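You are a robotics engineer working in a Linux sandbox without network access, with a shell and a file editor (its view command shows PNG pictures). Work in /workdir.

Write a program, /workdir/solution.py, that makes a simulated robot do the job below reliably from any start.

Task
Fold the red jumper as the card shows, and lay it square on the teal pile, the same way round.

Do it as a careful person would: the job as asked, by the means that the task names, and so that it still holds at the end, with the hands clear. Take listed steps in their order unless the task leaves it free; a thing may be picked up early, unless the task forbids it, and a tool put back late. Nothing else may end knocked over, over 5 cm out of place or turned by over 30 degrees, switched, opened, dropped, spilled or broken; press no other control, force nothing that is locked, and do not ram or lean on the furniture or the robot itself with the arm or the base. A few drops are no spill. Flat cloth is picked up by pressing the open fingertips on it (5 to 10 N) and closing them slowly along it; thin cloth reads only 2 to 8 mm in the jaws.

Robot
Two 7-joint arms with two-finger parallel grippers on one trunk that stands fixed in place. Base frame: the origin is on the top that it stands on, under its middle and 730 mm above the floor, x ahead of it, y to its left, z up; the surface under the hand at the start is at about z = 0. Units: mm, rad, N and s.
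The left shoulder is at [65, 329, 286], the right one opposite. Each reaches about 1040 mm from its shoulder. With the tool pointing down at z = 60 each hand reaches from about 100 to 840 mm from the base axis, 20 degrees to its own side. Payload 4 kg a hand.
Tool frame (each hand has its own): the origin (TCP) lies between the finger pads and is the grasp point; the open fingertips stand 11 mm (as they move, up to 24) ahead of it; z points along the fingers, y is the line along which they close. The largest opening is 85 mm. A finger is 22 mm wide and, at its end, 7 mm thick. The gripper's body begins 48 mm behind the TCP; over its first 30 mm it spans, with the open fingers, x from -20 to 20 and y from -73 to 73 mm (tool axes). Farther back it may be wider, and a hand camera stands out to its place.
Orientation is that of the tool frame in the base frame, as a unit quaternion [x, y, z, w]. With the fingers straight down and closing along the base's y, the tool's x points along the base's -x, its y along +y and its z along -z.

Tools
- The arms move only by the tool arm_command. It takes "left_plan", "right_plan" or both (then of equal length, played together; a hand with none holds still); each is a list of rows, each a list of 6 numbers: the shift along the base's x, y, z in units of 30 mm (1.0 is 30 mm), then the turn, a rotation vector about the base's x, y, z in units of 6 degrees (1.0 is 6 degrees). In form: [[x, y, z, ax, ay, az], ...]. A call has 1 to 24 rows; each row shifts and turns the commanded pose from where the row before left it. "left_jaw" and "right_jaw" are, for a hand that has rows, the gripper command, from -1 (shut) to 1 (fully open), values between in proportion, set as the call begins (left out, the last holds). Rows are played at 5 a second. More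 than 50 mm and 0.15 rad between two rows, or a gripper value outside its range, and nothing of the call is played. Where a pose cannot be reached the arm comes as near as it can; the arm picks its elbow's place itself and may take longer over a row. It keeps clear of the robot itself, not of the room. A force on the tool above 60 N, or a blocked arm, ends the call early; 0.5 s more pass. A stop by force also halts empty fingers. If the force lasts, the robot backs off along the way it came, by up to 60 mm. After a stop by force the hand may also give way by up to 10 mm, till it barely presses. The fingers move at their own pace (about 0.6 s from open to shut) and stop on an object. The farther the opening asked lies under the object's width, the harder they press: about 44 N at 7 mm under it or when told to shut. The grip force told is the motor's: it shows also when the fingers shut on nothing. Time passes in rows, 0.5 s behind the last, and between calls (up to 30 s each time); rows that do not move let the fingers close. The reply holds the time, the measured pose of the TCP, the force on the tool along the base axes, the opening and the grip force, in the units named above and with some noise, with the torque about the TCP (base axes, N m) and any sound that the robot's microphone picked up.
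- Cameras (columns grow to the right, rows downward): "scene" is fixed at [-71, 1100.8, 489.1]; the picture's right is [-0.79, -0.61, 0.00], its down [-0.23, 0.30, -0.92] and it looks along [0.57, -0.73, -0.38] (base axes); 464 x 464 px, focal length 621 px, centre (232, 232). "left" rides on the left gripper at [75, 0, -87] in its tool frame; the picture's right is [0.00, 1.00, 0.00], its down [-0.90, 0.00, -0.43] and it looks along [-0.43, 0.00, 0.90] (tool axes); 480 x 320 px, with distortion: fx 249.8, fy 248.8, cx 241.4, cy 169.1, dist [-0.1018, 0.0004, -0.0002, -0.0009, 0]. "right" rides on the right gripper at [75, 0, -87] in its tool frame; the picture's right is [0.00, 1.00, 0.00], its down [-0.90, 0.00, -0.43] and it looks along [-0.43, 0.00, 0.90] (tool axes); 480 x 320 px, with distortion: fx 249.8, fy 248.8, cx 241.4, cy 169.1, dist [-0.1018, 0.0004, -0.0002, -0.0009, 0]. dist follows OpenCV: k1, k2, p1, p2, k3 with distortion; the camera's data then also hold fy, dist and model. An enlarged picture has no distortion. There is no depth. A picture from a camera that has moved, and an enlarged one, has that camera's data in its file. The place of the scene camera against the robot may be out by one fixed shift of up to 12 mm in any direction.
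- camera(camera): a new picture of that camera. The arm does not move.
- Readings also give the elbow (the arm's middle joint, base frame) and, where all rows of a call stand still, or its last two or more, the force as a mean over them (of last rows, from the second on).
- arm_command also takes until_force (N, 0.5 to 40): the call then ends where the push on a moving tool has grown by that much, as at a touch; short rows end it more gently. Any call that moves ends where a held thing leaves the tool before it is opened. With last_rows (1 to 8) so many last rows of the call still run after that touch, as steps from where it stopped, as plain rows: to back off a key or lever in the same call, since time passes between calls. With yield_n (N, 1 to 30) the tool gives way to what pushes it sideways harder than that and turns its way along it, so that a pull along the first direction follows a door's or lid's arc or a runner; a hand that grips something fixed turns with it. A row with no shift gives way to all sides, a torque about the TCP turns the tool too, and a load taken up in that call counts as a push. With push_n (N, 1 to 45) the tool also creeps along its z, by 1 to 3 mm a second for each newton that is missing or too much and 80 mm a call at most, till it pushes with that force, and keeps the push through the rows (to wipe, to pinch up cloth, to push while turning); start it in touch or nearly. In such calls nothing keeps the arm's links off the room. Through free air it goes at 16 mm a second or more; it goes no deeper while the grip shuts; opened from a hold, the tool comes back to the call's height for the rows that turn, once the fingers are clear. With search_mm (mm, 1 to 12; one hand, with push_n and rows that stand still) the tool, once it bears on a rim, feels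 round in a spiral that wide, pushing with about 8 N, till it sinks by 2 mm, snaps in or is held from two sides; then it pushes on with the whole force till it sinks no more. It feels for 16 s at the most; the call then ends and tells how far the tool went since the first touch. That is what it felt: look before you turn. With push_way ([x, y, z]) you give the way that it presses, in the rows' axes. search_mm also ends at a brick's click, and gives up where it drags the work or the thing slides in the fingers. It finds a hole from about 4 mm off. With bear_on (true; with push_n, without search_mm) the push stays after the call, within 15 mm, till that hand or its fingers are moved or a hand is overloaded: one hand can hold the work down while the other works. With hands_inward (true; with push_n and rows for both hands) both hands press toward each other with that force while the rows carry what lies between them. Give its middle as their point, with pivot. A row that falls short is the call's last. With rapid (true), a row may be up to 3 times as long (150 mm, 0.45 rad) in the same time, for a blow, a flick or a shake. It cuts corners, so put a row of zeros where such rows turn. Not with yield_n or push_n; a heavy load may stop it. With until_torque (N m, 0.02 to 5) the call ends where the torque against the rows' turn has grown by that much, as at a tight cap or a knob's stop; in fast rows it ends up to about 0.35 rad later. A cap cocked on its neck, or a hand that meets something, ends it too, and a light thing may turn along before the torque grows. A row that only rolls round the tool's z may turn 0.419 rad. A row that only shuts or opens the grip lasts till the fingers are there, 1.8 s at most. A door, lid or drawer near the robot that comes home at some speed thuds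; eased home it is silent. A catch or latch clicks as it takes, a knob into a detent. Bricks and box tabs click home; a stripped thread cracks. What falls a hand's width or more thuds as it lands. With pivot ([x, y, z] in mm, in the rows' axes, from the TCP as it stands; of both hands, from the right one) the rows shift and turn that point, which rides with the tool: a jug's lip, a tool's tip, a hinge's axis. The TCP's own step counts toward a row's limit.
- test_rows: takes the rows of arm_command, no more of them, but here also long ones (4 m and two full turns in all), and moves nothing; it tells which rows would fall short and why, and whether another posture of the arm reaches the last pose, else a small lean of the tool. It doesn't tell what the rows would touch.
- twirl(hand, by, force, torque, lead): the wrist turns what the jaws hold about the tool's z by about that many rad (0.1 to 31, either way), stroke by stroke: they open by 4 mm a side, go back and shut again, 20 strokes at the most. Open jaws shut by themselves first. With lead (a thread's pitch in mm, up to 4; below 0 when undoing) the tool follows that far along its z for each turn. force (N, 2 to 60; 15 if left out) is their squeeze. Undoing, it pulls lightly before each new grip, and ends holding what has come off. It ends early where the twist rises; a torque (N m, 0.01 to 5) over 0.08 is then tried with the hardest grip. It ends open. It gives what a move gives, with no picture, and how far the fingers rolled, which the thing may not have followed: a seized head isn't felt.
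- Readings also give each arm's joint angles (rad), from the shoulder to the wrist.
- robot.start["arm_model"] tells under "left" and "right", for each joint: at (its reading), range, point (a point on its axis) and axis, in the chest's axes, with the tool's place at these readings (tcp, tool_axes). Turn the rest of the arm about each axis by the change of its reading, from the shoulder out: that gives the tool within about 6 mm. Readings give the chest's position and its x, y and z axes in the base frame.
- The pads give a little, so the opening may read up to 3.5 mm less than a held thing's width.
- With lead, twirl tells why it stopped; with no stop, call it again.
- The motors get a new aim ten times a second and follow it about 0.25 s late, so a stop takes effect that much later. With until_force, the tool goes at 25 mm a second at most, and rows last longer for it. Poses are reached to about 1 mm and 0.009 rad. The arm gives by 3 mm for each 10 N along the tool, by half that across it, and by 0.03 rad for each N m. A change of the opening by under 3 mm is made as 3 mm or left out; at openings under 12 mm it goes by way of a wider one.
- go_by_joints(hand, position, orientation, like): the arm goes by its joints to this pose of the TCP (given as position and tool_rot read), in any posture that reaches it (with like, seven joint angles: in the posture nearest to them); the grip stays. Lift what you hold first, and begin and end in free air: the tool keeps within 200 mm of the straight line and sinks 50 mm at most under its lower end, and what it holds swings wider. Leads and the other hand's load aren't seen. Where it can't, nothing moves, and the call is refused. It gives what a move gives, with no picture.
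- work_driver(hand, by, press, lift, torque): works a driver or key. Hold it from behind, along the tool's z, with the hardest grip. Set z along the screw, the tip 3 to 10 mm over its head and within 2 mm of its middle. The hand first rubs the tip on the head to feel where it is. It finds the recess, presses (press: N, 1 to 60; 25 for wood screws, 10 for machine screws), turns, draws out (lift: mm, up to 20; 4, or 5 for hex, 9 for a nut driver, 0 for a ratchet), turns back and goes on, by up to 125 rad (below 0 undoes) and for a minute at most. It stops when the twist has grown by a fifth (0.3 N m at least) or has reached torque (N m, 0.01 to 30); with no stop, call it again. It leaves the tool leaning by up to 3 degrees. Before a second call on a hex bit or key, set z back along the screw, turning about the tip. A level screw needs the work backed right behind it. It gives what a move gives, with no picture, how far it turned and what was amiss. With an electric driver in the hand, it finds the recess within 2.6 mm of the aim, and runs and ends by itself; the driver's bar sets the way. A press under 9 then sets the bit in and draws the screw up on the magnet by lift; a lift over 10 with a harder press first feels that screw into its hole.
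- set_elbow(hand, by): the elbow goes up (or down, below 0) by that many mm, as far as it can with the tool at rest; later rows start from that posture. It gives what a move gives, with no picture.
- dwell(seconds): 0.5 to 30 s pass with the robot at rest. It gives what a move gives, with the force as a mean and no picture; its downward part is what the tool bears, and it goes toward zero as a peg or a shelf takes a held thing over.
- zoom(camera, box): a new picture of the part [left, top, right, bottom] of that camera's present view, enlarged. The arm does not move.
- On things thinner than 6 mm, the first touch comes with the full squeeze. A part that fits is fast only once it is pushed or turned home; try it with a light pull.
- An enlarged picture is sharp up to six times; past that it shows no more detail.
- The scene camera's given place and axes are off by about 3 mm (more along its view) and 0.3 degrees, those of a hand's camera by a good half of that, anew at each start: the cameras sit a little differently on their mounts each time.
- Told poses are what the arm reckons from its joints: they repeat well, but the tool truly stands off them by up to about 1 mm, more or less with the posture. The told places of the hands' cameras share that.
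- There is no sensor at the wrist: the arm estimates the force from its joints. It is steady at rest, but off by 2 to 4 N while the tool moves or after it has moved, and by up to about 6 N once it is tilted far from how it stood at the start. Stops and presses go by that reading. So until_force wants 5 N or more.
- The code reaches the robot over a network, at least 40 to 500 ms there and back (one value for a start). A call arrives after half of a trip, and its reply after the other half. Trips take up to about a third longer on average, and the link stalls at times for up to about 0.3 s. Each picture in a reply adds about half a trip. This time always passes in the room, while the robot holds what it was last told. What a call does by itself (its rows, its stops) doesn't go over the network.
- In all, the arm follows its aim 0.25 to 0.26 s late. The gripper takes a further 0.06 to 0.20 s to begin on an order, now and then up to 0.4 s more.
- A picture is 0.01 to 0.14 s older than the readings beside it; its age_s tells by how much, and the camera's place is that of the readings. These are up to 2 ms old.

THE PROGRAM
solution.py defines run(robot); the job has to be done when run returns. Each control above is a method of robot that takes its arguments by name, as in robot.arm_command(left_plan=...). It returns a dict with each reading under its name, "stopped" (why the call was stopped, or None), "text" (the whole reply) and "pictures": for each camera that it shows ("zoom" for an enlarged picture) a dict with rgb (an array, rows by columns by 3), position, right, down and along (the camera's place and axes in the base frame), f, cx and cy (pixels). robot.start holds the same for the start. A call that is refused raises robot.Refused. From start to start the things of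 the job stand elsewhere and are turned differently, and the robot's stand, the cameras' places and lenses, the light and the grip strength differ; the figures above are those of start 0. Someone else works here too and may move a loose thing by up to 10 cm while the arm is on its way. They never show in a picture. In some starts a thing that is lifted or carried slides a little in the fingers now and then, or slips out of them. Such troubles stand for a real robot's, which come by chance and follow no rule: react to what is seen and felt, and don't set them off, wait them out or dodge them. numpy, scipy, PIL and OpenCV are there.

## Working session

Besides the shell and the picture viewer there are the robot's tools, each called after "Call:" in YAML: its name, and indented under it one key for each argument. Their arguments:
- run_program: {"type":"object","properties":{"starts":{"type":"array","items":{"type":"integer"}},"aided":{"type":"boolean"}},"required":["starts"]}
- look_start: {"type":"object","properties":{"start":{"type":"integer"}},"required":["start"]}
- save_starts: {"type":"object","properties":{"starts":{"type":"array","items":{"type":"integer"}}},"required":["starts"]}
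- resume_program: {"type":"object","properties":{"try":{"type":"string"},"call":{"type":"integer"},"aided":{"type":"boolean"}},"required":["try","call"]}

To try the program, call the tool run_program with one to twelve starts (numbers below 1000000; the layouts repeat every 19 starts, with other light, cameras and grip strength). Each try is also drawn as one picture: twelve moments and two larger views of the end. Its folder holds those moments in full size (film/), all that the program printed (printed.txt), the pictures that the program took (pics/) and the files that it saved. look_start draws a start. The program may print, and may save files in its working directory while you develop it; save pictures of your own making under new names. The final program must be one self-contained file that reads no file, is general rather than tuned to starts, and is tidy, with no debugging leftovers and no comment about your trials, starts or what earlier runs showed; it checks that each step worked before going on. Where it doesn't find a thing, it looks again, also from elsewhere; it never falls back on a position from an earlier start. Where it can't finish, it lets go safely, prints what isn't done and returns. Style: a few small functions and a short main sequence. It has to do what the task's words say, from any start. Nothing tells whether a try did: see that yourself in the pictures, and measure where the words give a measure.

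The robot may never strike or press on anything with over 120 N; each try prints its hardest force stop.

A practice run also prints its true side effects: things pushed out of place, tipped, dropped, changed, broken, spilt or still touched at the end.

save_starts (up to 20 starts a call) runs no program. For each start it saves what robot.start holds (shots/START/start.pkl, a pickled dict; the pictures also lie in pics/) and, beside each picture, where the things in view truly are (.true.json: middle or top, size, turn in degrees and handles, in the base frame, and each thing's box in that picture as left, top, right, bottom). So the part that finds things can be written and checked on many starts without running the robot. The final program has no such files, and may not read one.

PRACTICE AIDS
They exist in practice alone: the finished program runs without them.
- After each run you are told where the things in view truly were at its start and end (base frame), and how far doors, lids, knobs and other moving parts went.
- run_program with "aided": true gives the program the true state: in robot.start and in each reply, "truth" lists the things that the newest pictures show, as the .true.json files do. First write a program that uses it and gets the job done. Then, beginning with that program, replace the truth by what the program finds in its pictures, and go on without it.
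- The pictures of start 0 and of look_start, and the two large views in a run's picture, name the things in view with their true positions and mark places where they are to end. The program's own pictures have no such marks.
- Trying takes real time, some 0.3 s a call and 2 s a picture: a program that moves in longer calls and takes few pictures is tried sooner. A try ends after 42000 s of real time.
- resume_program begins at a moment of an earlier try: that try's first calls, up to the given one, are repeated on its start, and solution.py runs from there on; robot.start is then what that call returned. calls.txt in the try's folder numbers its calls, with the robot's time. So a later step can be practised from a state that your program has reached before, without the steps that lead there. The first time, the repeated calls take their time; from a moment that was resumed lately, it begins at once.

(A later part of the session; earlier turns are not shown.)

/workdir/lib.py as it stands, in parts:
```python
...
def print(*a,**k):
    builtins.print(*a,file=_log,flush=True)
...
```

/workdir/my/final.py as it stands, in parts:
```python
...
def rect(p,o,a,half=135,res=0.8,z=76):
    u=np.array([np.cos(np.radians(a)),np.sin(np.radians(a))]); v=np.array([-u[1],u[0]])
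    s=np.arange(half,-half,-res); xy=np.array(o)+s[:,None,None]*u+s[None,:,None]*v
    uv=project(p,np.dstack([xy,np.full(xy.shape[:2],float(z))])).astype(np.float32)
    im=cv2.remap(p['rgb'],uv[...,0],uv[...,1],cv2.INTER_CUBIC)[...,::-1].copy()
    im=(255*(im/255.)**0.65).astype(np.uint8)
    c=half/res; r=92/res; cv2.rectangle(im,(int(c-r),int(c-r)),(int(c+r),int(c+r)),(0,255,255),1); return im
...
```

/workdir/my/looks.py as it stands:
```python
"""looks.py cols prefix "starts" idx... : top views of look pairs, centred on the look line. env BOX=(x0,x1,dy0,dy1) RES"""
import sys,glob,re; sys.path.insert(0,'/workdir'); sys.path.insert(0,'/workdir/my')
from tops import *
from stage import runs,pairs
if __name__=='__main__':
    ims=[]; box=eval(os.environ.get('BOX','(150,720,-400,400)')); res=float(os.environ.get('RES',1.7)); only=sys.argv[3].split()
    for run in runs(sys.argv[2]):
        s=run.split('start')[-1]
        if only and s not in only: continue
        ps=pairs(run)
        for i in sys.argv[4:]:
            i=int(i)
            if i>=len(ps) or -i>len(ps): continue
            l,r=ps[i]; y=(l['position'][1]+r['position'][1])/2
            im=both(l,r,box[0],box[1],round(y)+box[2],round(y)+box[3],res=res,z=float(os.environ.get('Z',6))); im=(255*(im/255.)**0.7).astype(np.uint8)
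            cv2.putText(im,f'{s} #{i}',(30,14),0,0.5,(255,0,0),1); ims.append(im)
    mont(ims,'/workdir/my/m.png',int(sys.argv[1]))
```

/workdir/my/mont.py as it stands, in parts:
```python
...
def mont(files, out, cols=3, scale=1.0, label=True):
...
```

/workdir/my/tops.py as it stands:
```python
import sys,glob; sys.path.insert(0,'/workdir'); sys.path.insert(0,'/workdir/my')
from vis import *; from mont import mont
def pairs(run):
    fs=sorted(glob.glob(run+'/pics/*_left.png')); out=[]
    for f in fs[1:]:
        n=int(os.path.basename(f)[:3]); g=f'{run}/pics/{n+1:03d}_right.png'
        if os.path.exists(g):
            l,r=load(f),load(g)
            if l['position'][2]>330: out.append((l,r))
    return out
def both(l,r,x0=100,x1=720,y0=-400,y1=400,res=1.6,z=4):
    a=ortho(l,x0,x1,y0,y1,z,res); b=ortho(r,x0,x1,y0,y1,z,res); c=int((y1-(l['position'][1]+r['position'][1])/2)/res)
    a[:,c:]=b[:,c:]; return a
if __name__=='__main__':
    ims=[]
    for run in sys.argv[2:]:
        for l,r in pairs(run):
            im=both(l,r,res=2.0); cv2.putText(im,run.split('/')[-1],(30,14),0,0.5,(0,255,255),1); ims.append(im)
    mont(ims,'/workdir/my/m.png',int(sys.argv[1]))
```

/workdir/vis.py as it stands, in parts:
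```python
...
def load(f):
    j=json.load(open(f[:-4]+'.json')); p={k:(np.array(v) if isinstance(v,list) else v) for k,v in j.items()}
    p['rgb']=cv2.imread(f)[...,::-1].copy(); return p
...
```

```bash
cd /workdir && python3 my/final.py 2 022 "" && grep -h RESULT runs/022_*/log.txt | cut -c1-200 | awk 'NR%3==0'
```

```text
RESULT u -66 87 v -85 97 box [-76.3 -92.7] [108.  102.1] neck [91.  11.1] z53.0 top 92.0 cz 65.0 pile 290.0 611.0 15
RESULT u -67 92 v -95 96 box [ -74.2 -102.4] [105.   97.6] neck [93.  19.4] z56.0 top 95.0 cz 65.0 pile 334.0 649.0 37
RESULT u -82 91 v -96 96 box [ -88.8 -102.9] [103.9 108.8] neck [ 97.4 -18.9] z50.0 top 90.0 cz 64.0 pile 329.0 269.0 24
RESULT u -91 66 v -86 99 box [-91.6 -88.6] [ 71.5 105. ] neck [68.3  2.1] z56.0 top 93.0 cz 66.0 pile 272.0 393.0 -22
RESULT u -77 86 v -93 89 box [ -78.3 -101.9] [87.5 98.2] neck [79.4  0.4] z62.0 top 90.0 cz 66.0 pile 331.0 646.0 0
RESULT u -71 94 v -103 101 box [ -71.2 -113.3] [105.5 105.7] neck [102.1   2.7] z47.0 top 92.0 cz 65.0 pile 327.0 685.0 -25
```

View /workdir/my/m.png

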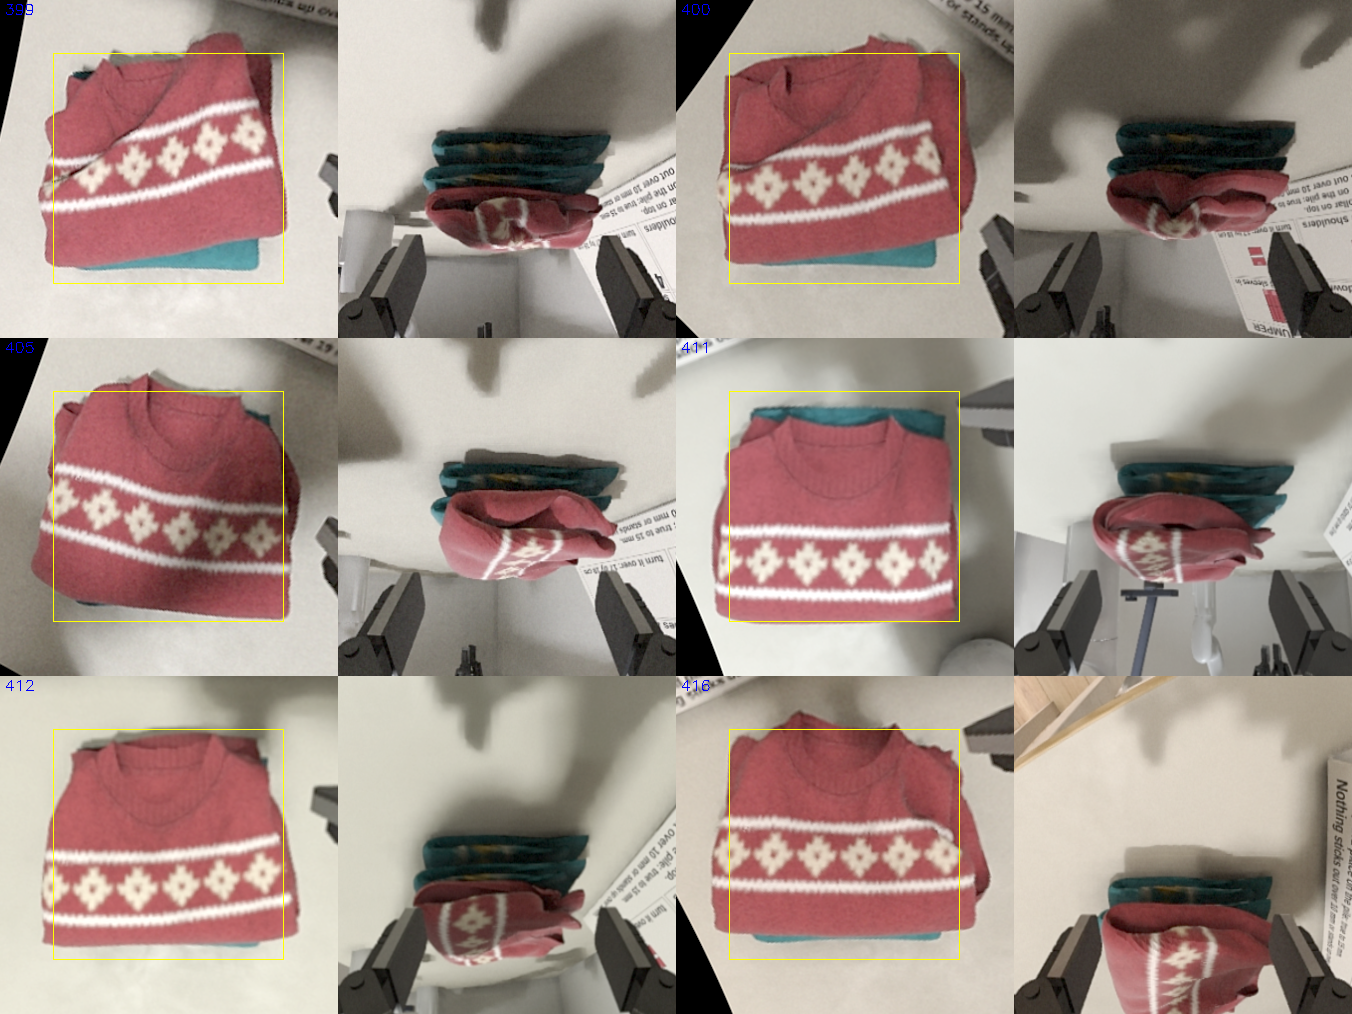

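```bash
cd /workdir && BOX="(130,480,-170,170)" RES=1.05 Z=25 python3 my/looks.py 4 022 "" 6 && grep -h "fold_hem fault" runs/022_*/log.txt
```

```text
    fold_hem fault -38 30:72/-87 55:89/-93 100:93/-98 160:96/-103 ends -3 184
    fold_hem fault -37 30:88/-101 55:88/-107 100:92/-112 160:96/-101 ends -6 182
    fold_hem fault 104 30:18/-45 55:70/-83 100:89/-93 160:101/-82 220:90/-102 280:111/-97 340:98/-71 ends 29 357
    fold_hem fault -29 30:50/-61 55:76/-84 100:91/-96 160:95/-120 220:66/23 ends 17 213
    fold_hem fault -32 30:79/-83 55:87/-85 100:92/-91 160:99/-97 ends -7 186
    fold_hem fault -36 30:93/-89 55:98/-102 100:98/-117 160:98/-112 ends -6 184
    fold_hem fault -25 30:67/-90 55:87/-98 100:94/-103 160:105/-112 ends -2 198
    fold_hem fault -41 30:82/-94 55:96/-109 100:101/-116 160:98/-111 ends 2 187
    fold_hem fault -36 30:88/-100 55:95/-106 100:94/-116 160:100/-113 ends -3 186
    fold_hem fault -33 30:92/-91 55:91/-94 100:102/-92 160:99/-97 ends -5 187
    fold_hem fault -39 30:61/-83 55:75/-91 100:88/-99 160:99/-108 ends 8 194
    fold_hem fault -39 30:92/-95 55:99/-94 100:94/-96 160:94/-100 ends -2 184
    fold_hem fault -43 30:58/-91 55:86/-108 100:97/-119 160:101/-118 ends 6 188
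```

View /workdir/my/m.png

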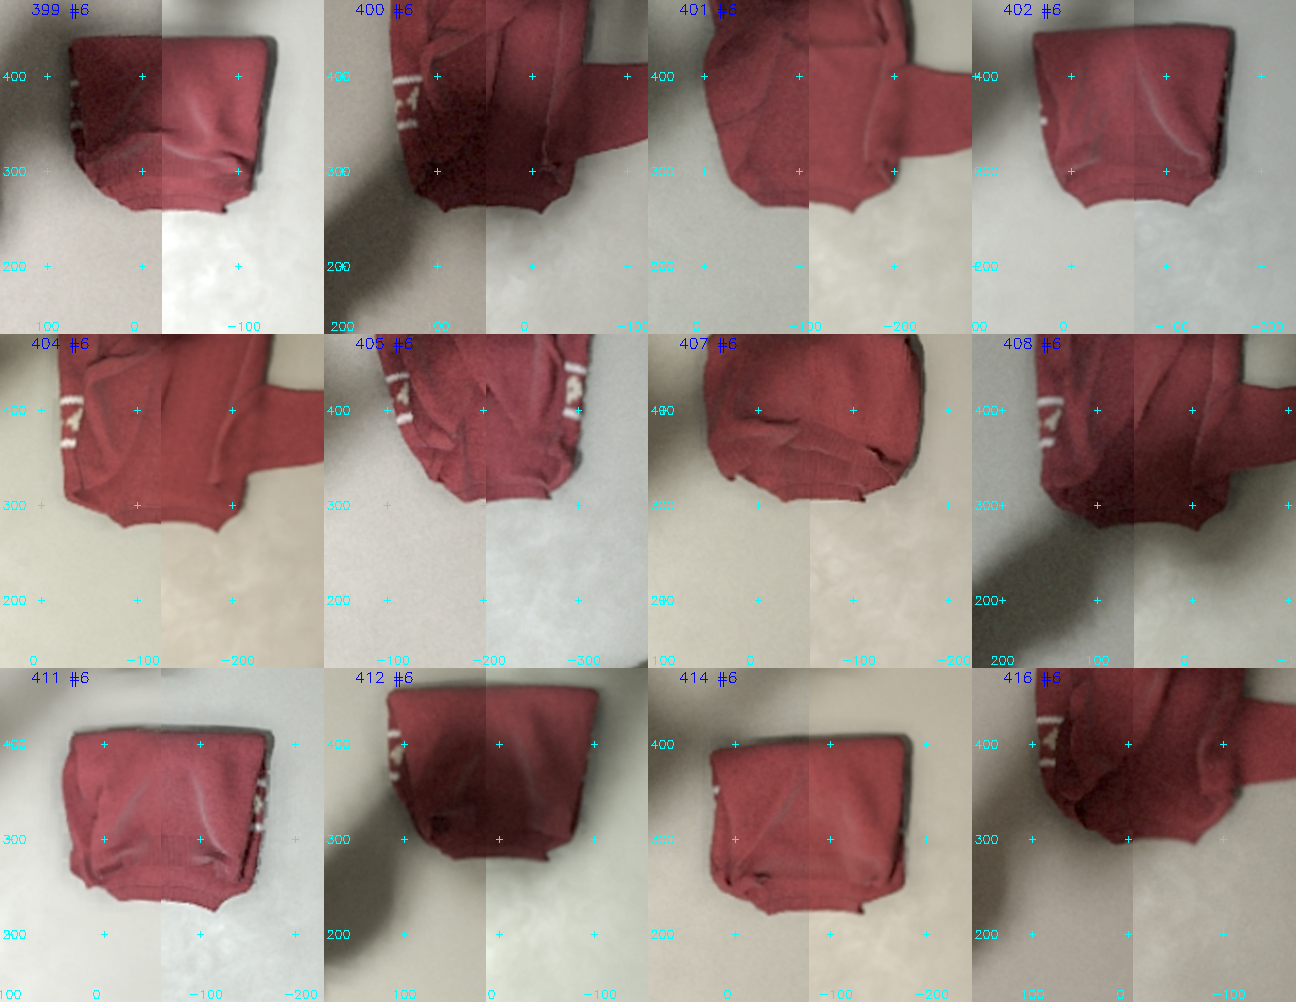

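```bash
cd /workdir && python3 - <<'E'
import json,glob
for k in (0,5,13):
    for f in sorted(glob.glob(f'shots/{k}/pics/*scene.true.json')):
        d=json.load(open(f))
        for t in (d if isinstance(d,list) else d.get('things',d)):
            if 'teal' in t['name'] or 'red' in t['name'] or 'pile' in t['name']: print(k,t)
E
ls runs/022_start412 runs/022_start412/pics | head -60
```

```text
0 {'name': 'red jumper', 'centre': [374.0, 121.0, 24.0], 'corners': [[275.0, 64.0, 2.0], [449.0, 20.0, 2.0], [449.0, 167.0, 2.0], [330.0, 191.0, 13.0]], 'top_z': 88.0, 'own_corners': [[390.0, 217.0, 5.0], [460.0, 32.0, 3.0], [397.0, 78.0, 9.0], [319.0, 117.0, 3.0]], 'lies_open': 0.2, 'neck': [440.0, 143.0, 1.0], 'box': [320, 212, 433, 277]}
5 {'name': 'red jumper', 'centre': [423.0, -104.0, 24.0], 'corners': [[316.0, -144.0, 2.0], [481.0, -216.0, 2.0], [505.0, -72.0, 2.0], [392.0, -28.0, 13.0]], 'top_z': 88.0, 'own_corners': [[455.0, -12.0, 5.0], [494.0, -206.0, 3.0], [439.0, -151.0, 9.0], [369.0, -99.0, 3.0]], 'lies_open': 0.2, 'neck': [492.0, -93.0, 1.0], 'box': [251, 222, 338, 273]}
5 {'name': 'folded teal jumper', 'centre': [288.0, 343.0, 38.0], 'size': [184.0, 183.0, 26.0], 'yaw': -71.0, 'tilt': 0, 'foot_top_z': [26.0, 51.0], 'box': [210, 325, 325, 392]}
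5 {'name': 'folded teal jumper', 'centre': [289.0, 363.0, 13.0], 'size': [184.0, 183.0, 26.0], 'yaw': -74.0, 'tilt': 0, 'foot_top_z': [-1.0, 27.0], 'box': [204, 372, 319, 409]}
13 {'name': 'red jumper', 'centre': [481.0, 312.0, 24.0], 'corners': [[425.0, 373.0, 13.0], [395.0, 238.0, 2.0], [574.0, 226.0, 2.0], [546.0, 371.0, 2.0]], 'top_z': 88.0, 'own_corners': [[479.0, 409.0, 5.0], [582.0, 241.0, 3.0], [512.0, 274.0, 9.0], [428.0, 298.0, 3.0]], 'lies_open': 0.2, 'neck': [542.0, 346.0, 1.0], 'box': [231, 254, 321, 303]}
13 {'name': 'folded teal jumper', 'centre': [328.0, 644.0, 38.0], 'size': [184.0, 183.0, 26.0], 'yaw': -90.0, 'tilt': 0, 'foot_top_z': [26.0, 51.0], 'box': [147, 310, 289, 359]}
13 {'name': 'folded teal jumper', 'centre': [335.0, 652.0, 13.0], 'size': [184.0, 183.0, 26.0], 'yaw': -93.0, 'tilt': 0, 'foot_top_z': [-1.0, 27.0], 'box': [143, 338, 285, 375]}
runs/022_start412:
calls.txt
film
film.png
log.txt
pics
printed.txt
solution.py

runs/022_start412/pics:
000_left.json
000_left.png
000_right.json
000_right.png
000_scene.json
000_scene.png
001_scene.json
001_scene.png
007_scene.json
007_scene.png
009_left.json
009_left.png
010_scene.json
010_scene.png
012_left.json
012_left.png
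013_right.json
013_right.png
034_left.json
034_left.png
035_right.json
035_right.png
046_left.json
046_left.png
047_right.json
047_right.png
063_left.json
063_left.png
064_right.json
064_right.png
080_left.json
080_left.png
081_right.json
081_right.png
094_left.json
094_left.png
095_right.json
095_right.png
107_left.json
107_left.png
108_right.json
108_right.png
121_left.json
121_left.png
122_right.json
122_right.png
123_scene.json
123_scene.png
125_left.json
125_left.png
```

```bash
cd /workdir && python3 - <<'E'
import sys,glob,re; sys.path.insert(0,'/workdir'); sys.path.insert(0,'/workdir/my')
from tops import *
from final import rect
ims=[]
for s,(x,y,a) in ((412,(328,644,0)),(404,(288,343,19)),(399,(288,612,16))):
    fs=sorted(glob.glob(f'runs/022_start{s}/pics/*_left.png'))
    ims.append(rect(load(fs[1]),(x,y),a,z=45,half=125,res=0.6))
mont(ims,'/workdir/my/m.png',3)
E
```

```text
(no output)
```

View /workdir/my/m.png

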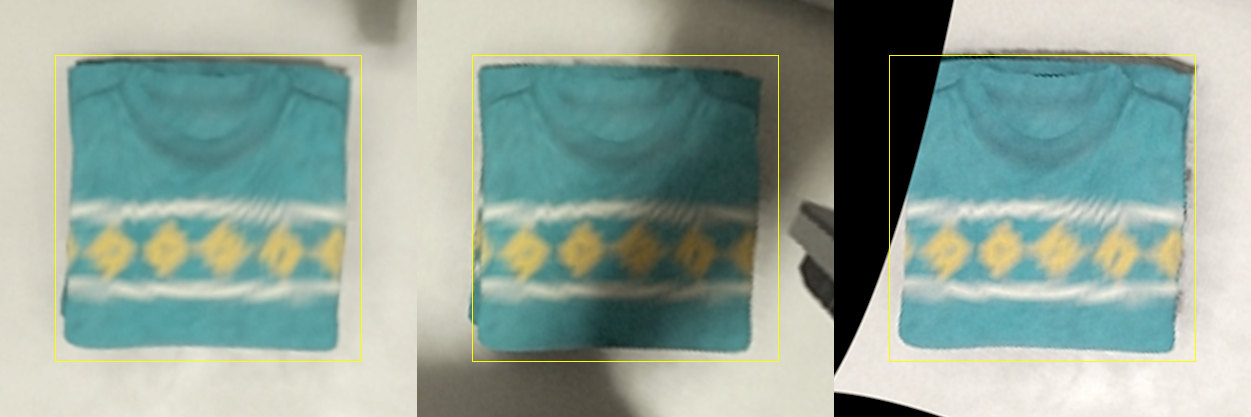

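```bash
cd /workdir && for d in runs/022_start*; do echo "$d $(head -1 $d/log.txt | grep -o "'cuff_v': [0-9]*, 'untwist': [01]") $(grep -B1 -E 'fault' $d/log.txt | grep -o 'top_z=[0-9]*' | cut -d= -f2 | tr '\n' ' ')"; done; grep -h -E "^\[flipped" runs/022_*/log.txt | cut -c1-170; BOX="(440,690,-190,190)" RES=1.15 python3 my/looks.py 4 022 "" 1
```

```text
runs/022_start399 'cuff_v': 35, 'untwist': 0 28 28 32 38 38 38 46 
runs/022_start400 'cuff_v': 35, 'untwist': 1 28 28 32 39 39 39 39 39 47 
runs/022_start401 'cuff_v': 35, 'untwist': 0 31 30 30 30 30 37 42 41 37 51 
runs/022_start402 'cuff_v': 55, 'untwist': 0 30 31 33 34 34 33 48 
runs/022_start404 'cuff_v': 55, 'untwist': 1 36 36 36 36 35 35 35 35 47 
runs/022_start405 'cuff_v': 35, 'untwist': 0 33 32 33 39 39 39 39 50 
runs/022_start407 'cuff_v': 35, 'untwist': 1 30 33 33 36 37 34 52 
runs/022_start408 'cuff_v': 55, 'untwist': 0 28 28 32 33 32 32 32 32 43 
runs/022_start411 'cuff_v': 35, 'untwist': 0 27 27 33 33 33 41 50 
runs/022_start412 'cuff_v': 35, 'untwist': 1 32 33 34 36 36 34 46 
runs/022_start414 'cuff_v': 35, 'untwist': 0 31 31 33 36 36 36 46 
runs/022_start416 'cuff_v': 55, 'untwist': 0 31 32 36 38 38 37 37 37 43 
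[flipped] t=81.6 real=737 l:[587, 85, 8, 90, -7, 0] F[-2, 0, 4] w3.2 sw4 r:[587, -131, 8, -90, -8, 0] F[-1, 0, 4] w3.2 sw0
[flipped] t=79.4 real=741 l:[591, 165, 9, 90, -10, 0] F[1, 0, 1] w3.2 sw-2 r:[591, -56, 8, -90, -10, 0] F[0, 0, 0] w2.3 sw-4
[flipped] t=90.8 real=745 l:[601, 50, 10, 90, -10, 0] F[1, 0, 0] w2.3 sw0 r:[601, -163, 10, -90, -10, 0] F[3, 0, 1] w3.2 sw4
[flipped] t=87.9 real=787 l:[605, -6, 8, 90, -3, 0] F[-1, 0, 0] w3.1 sw2 r:[607, -223, 9, -90, -3, 0] F[0, 1, 1] w2.8 sw2
[flipped] t=89.3 real=739 l:[638, -85, 8, 90, -4, -3] F[1, 0, -1] w2.1 sw6 r:[638, -298, 8, -90, -7, 0] F[0, 1, 2] w2.9 sw12
[flipped] t=83.7 real=715 l:[638, 71, 9, 90, -7, 0] F[0, -2, 1] w2.9 sw-8 r:[637, -140, 9, -90, -7, 0] F[-1, 1, 1] w2.9 sw-2
[flipped] t=81.0 real=746 l:[609, 180, 8, 90, -10, 0] F[1, -1, 0] w2.3 sw2 r:[607, -41, 9, -90, -10, 0] F[0, 1, -1] w2.3 sw-8
[flipped] t=84.0 real=738 l:[552, 37, 8, 90, 37, 0] F[0, -2, 1] w3.7 sw-28 r:[551, -164, 8, -90, -10, 0] F[1, 0, 2] w2.5 sw-4
[flipped] t=80.9 real=732 l:[593, 129, 9, 90, -10, 0] F[0, 1, -3] w3.9 sw0 r:[594, -91, 8, -90, -10, 0] F[0, 0, 0] w2.7 sw2
[flipped] t=88.1 real=726 l:[545, 47, 8, 90, -10, 0] F[0, 0, 1] w3.5 sw0 r:[546, -173, 8, -90, -10, 0] F[0, 2, 1] w3.8 sw-4
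[flipped] t=79.9 real=906 l:[626, 109, 8, 90, -9, 0] F[-1, 1, 1] w2.4 sw4 r:[625, -105, 8, -90, -9, 0] F[1, 1, 0] w2.8 sw-6
```

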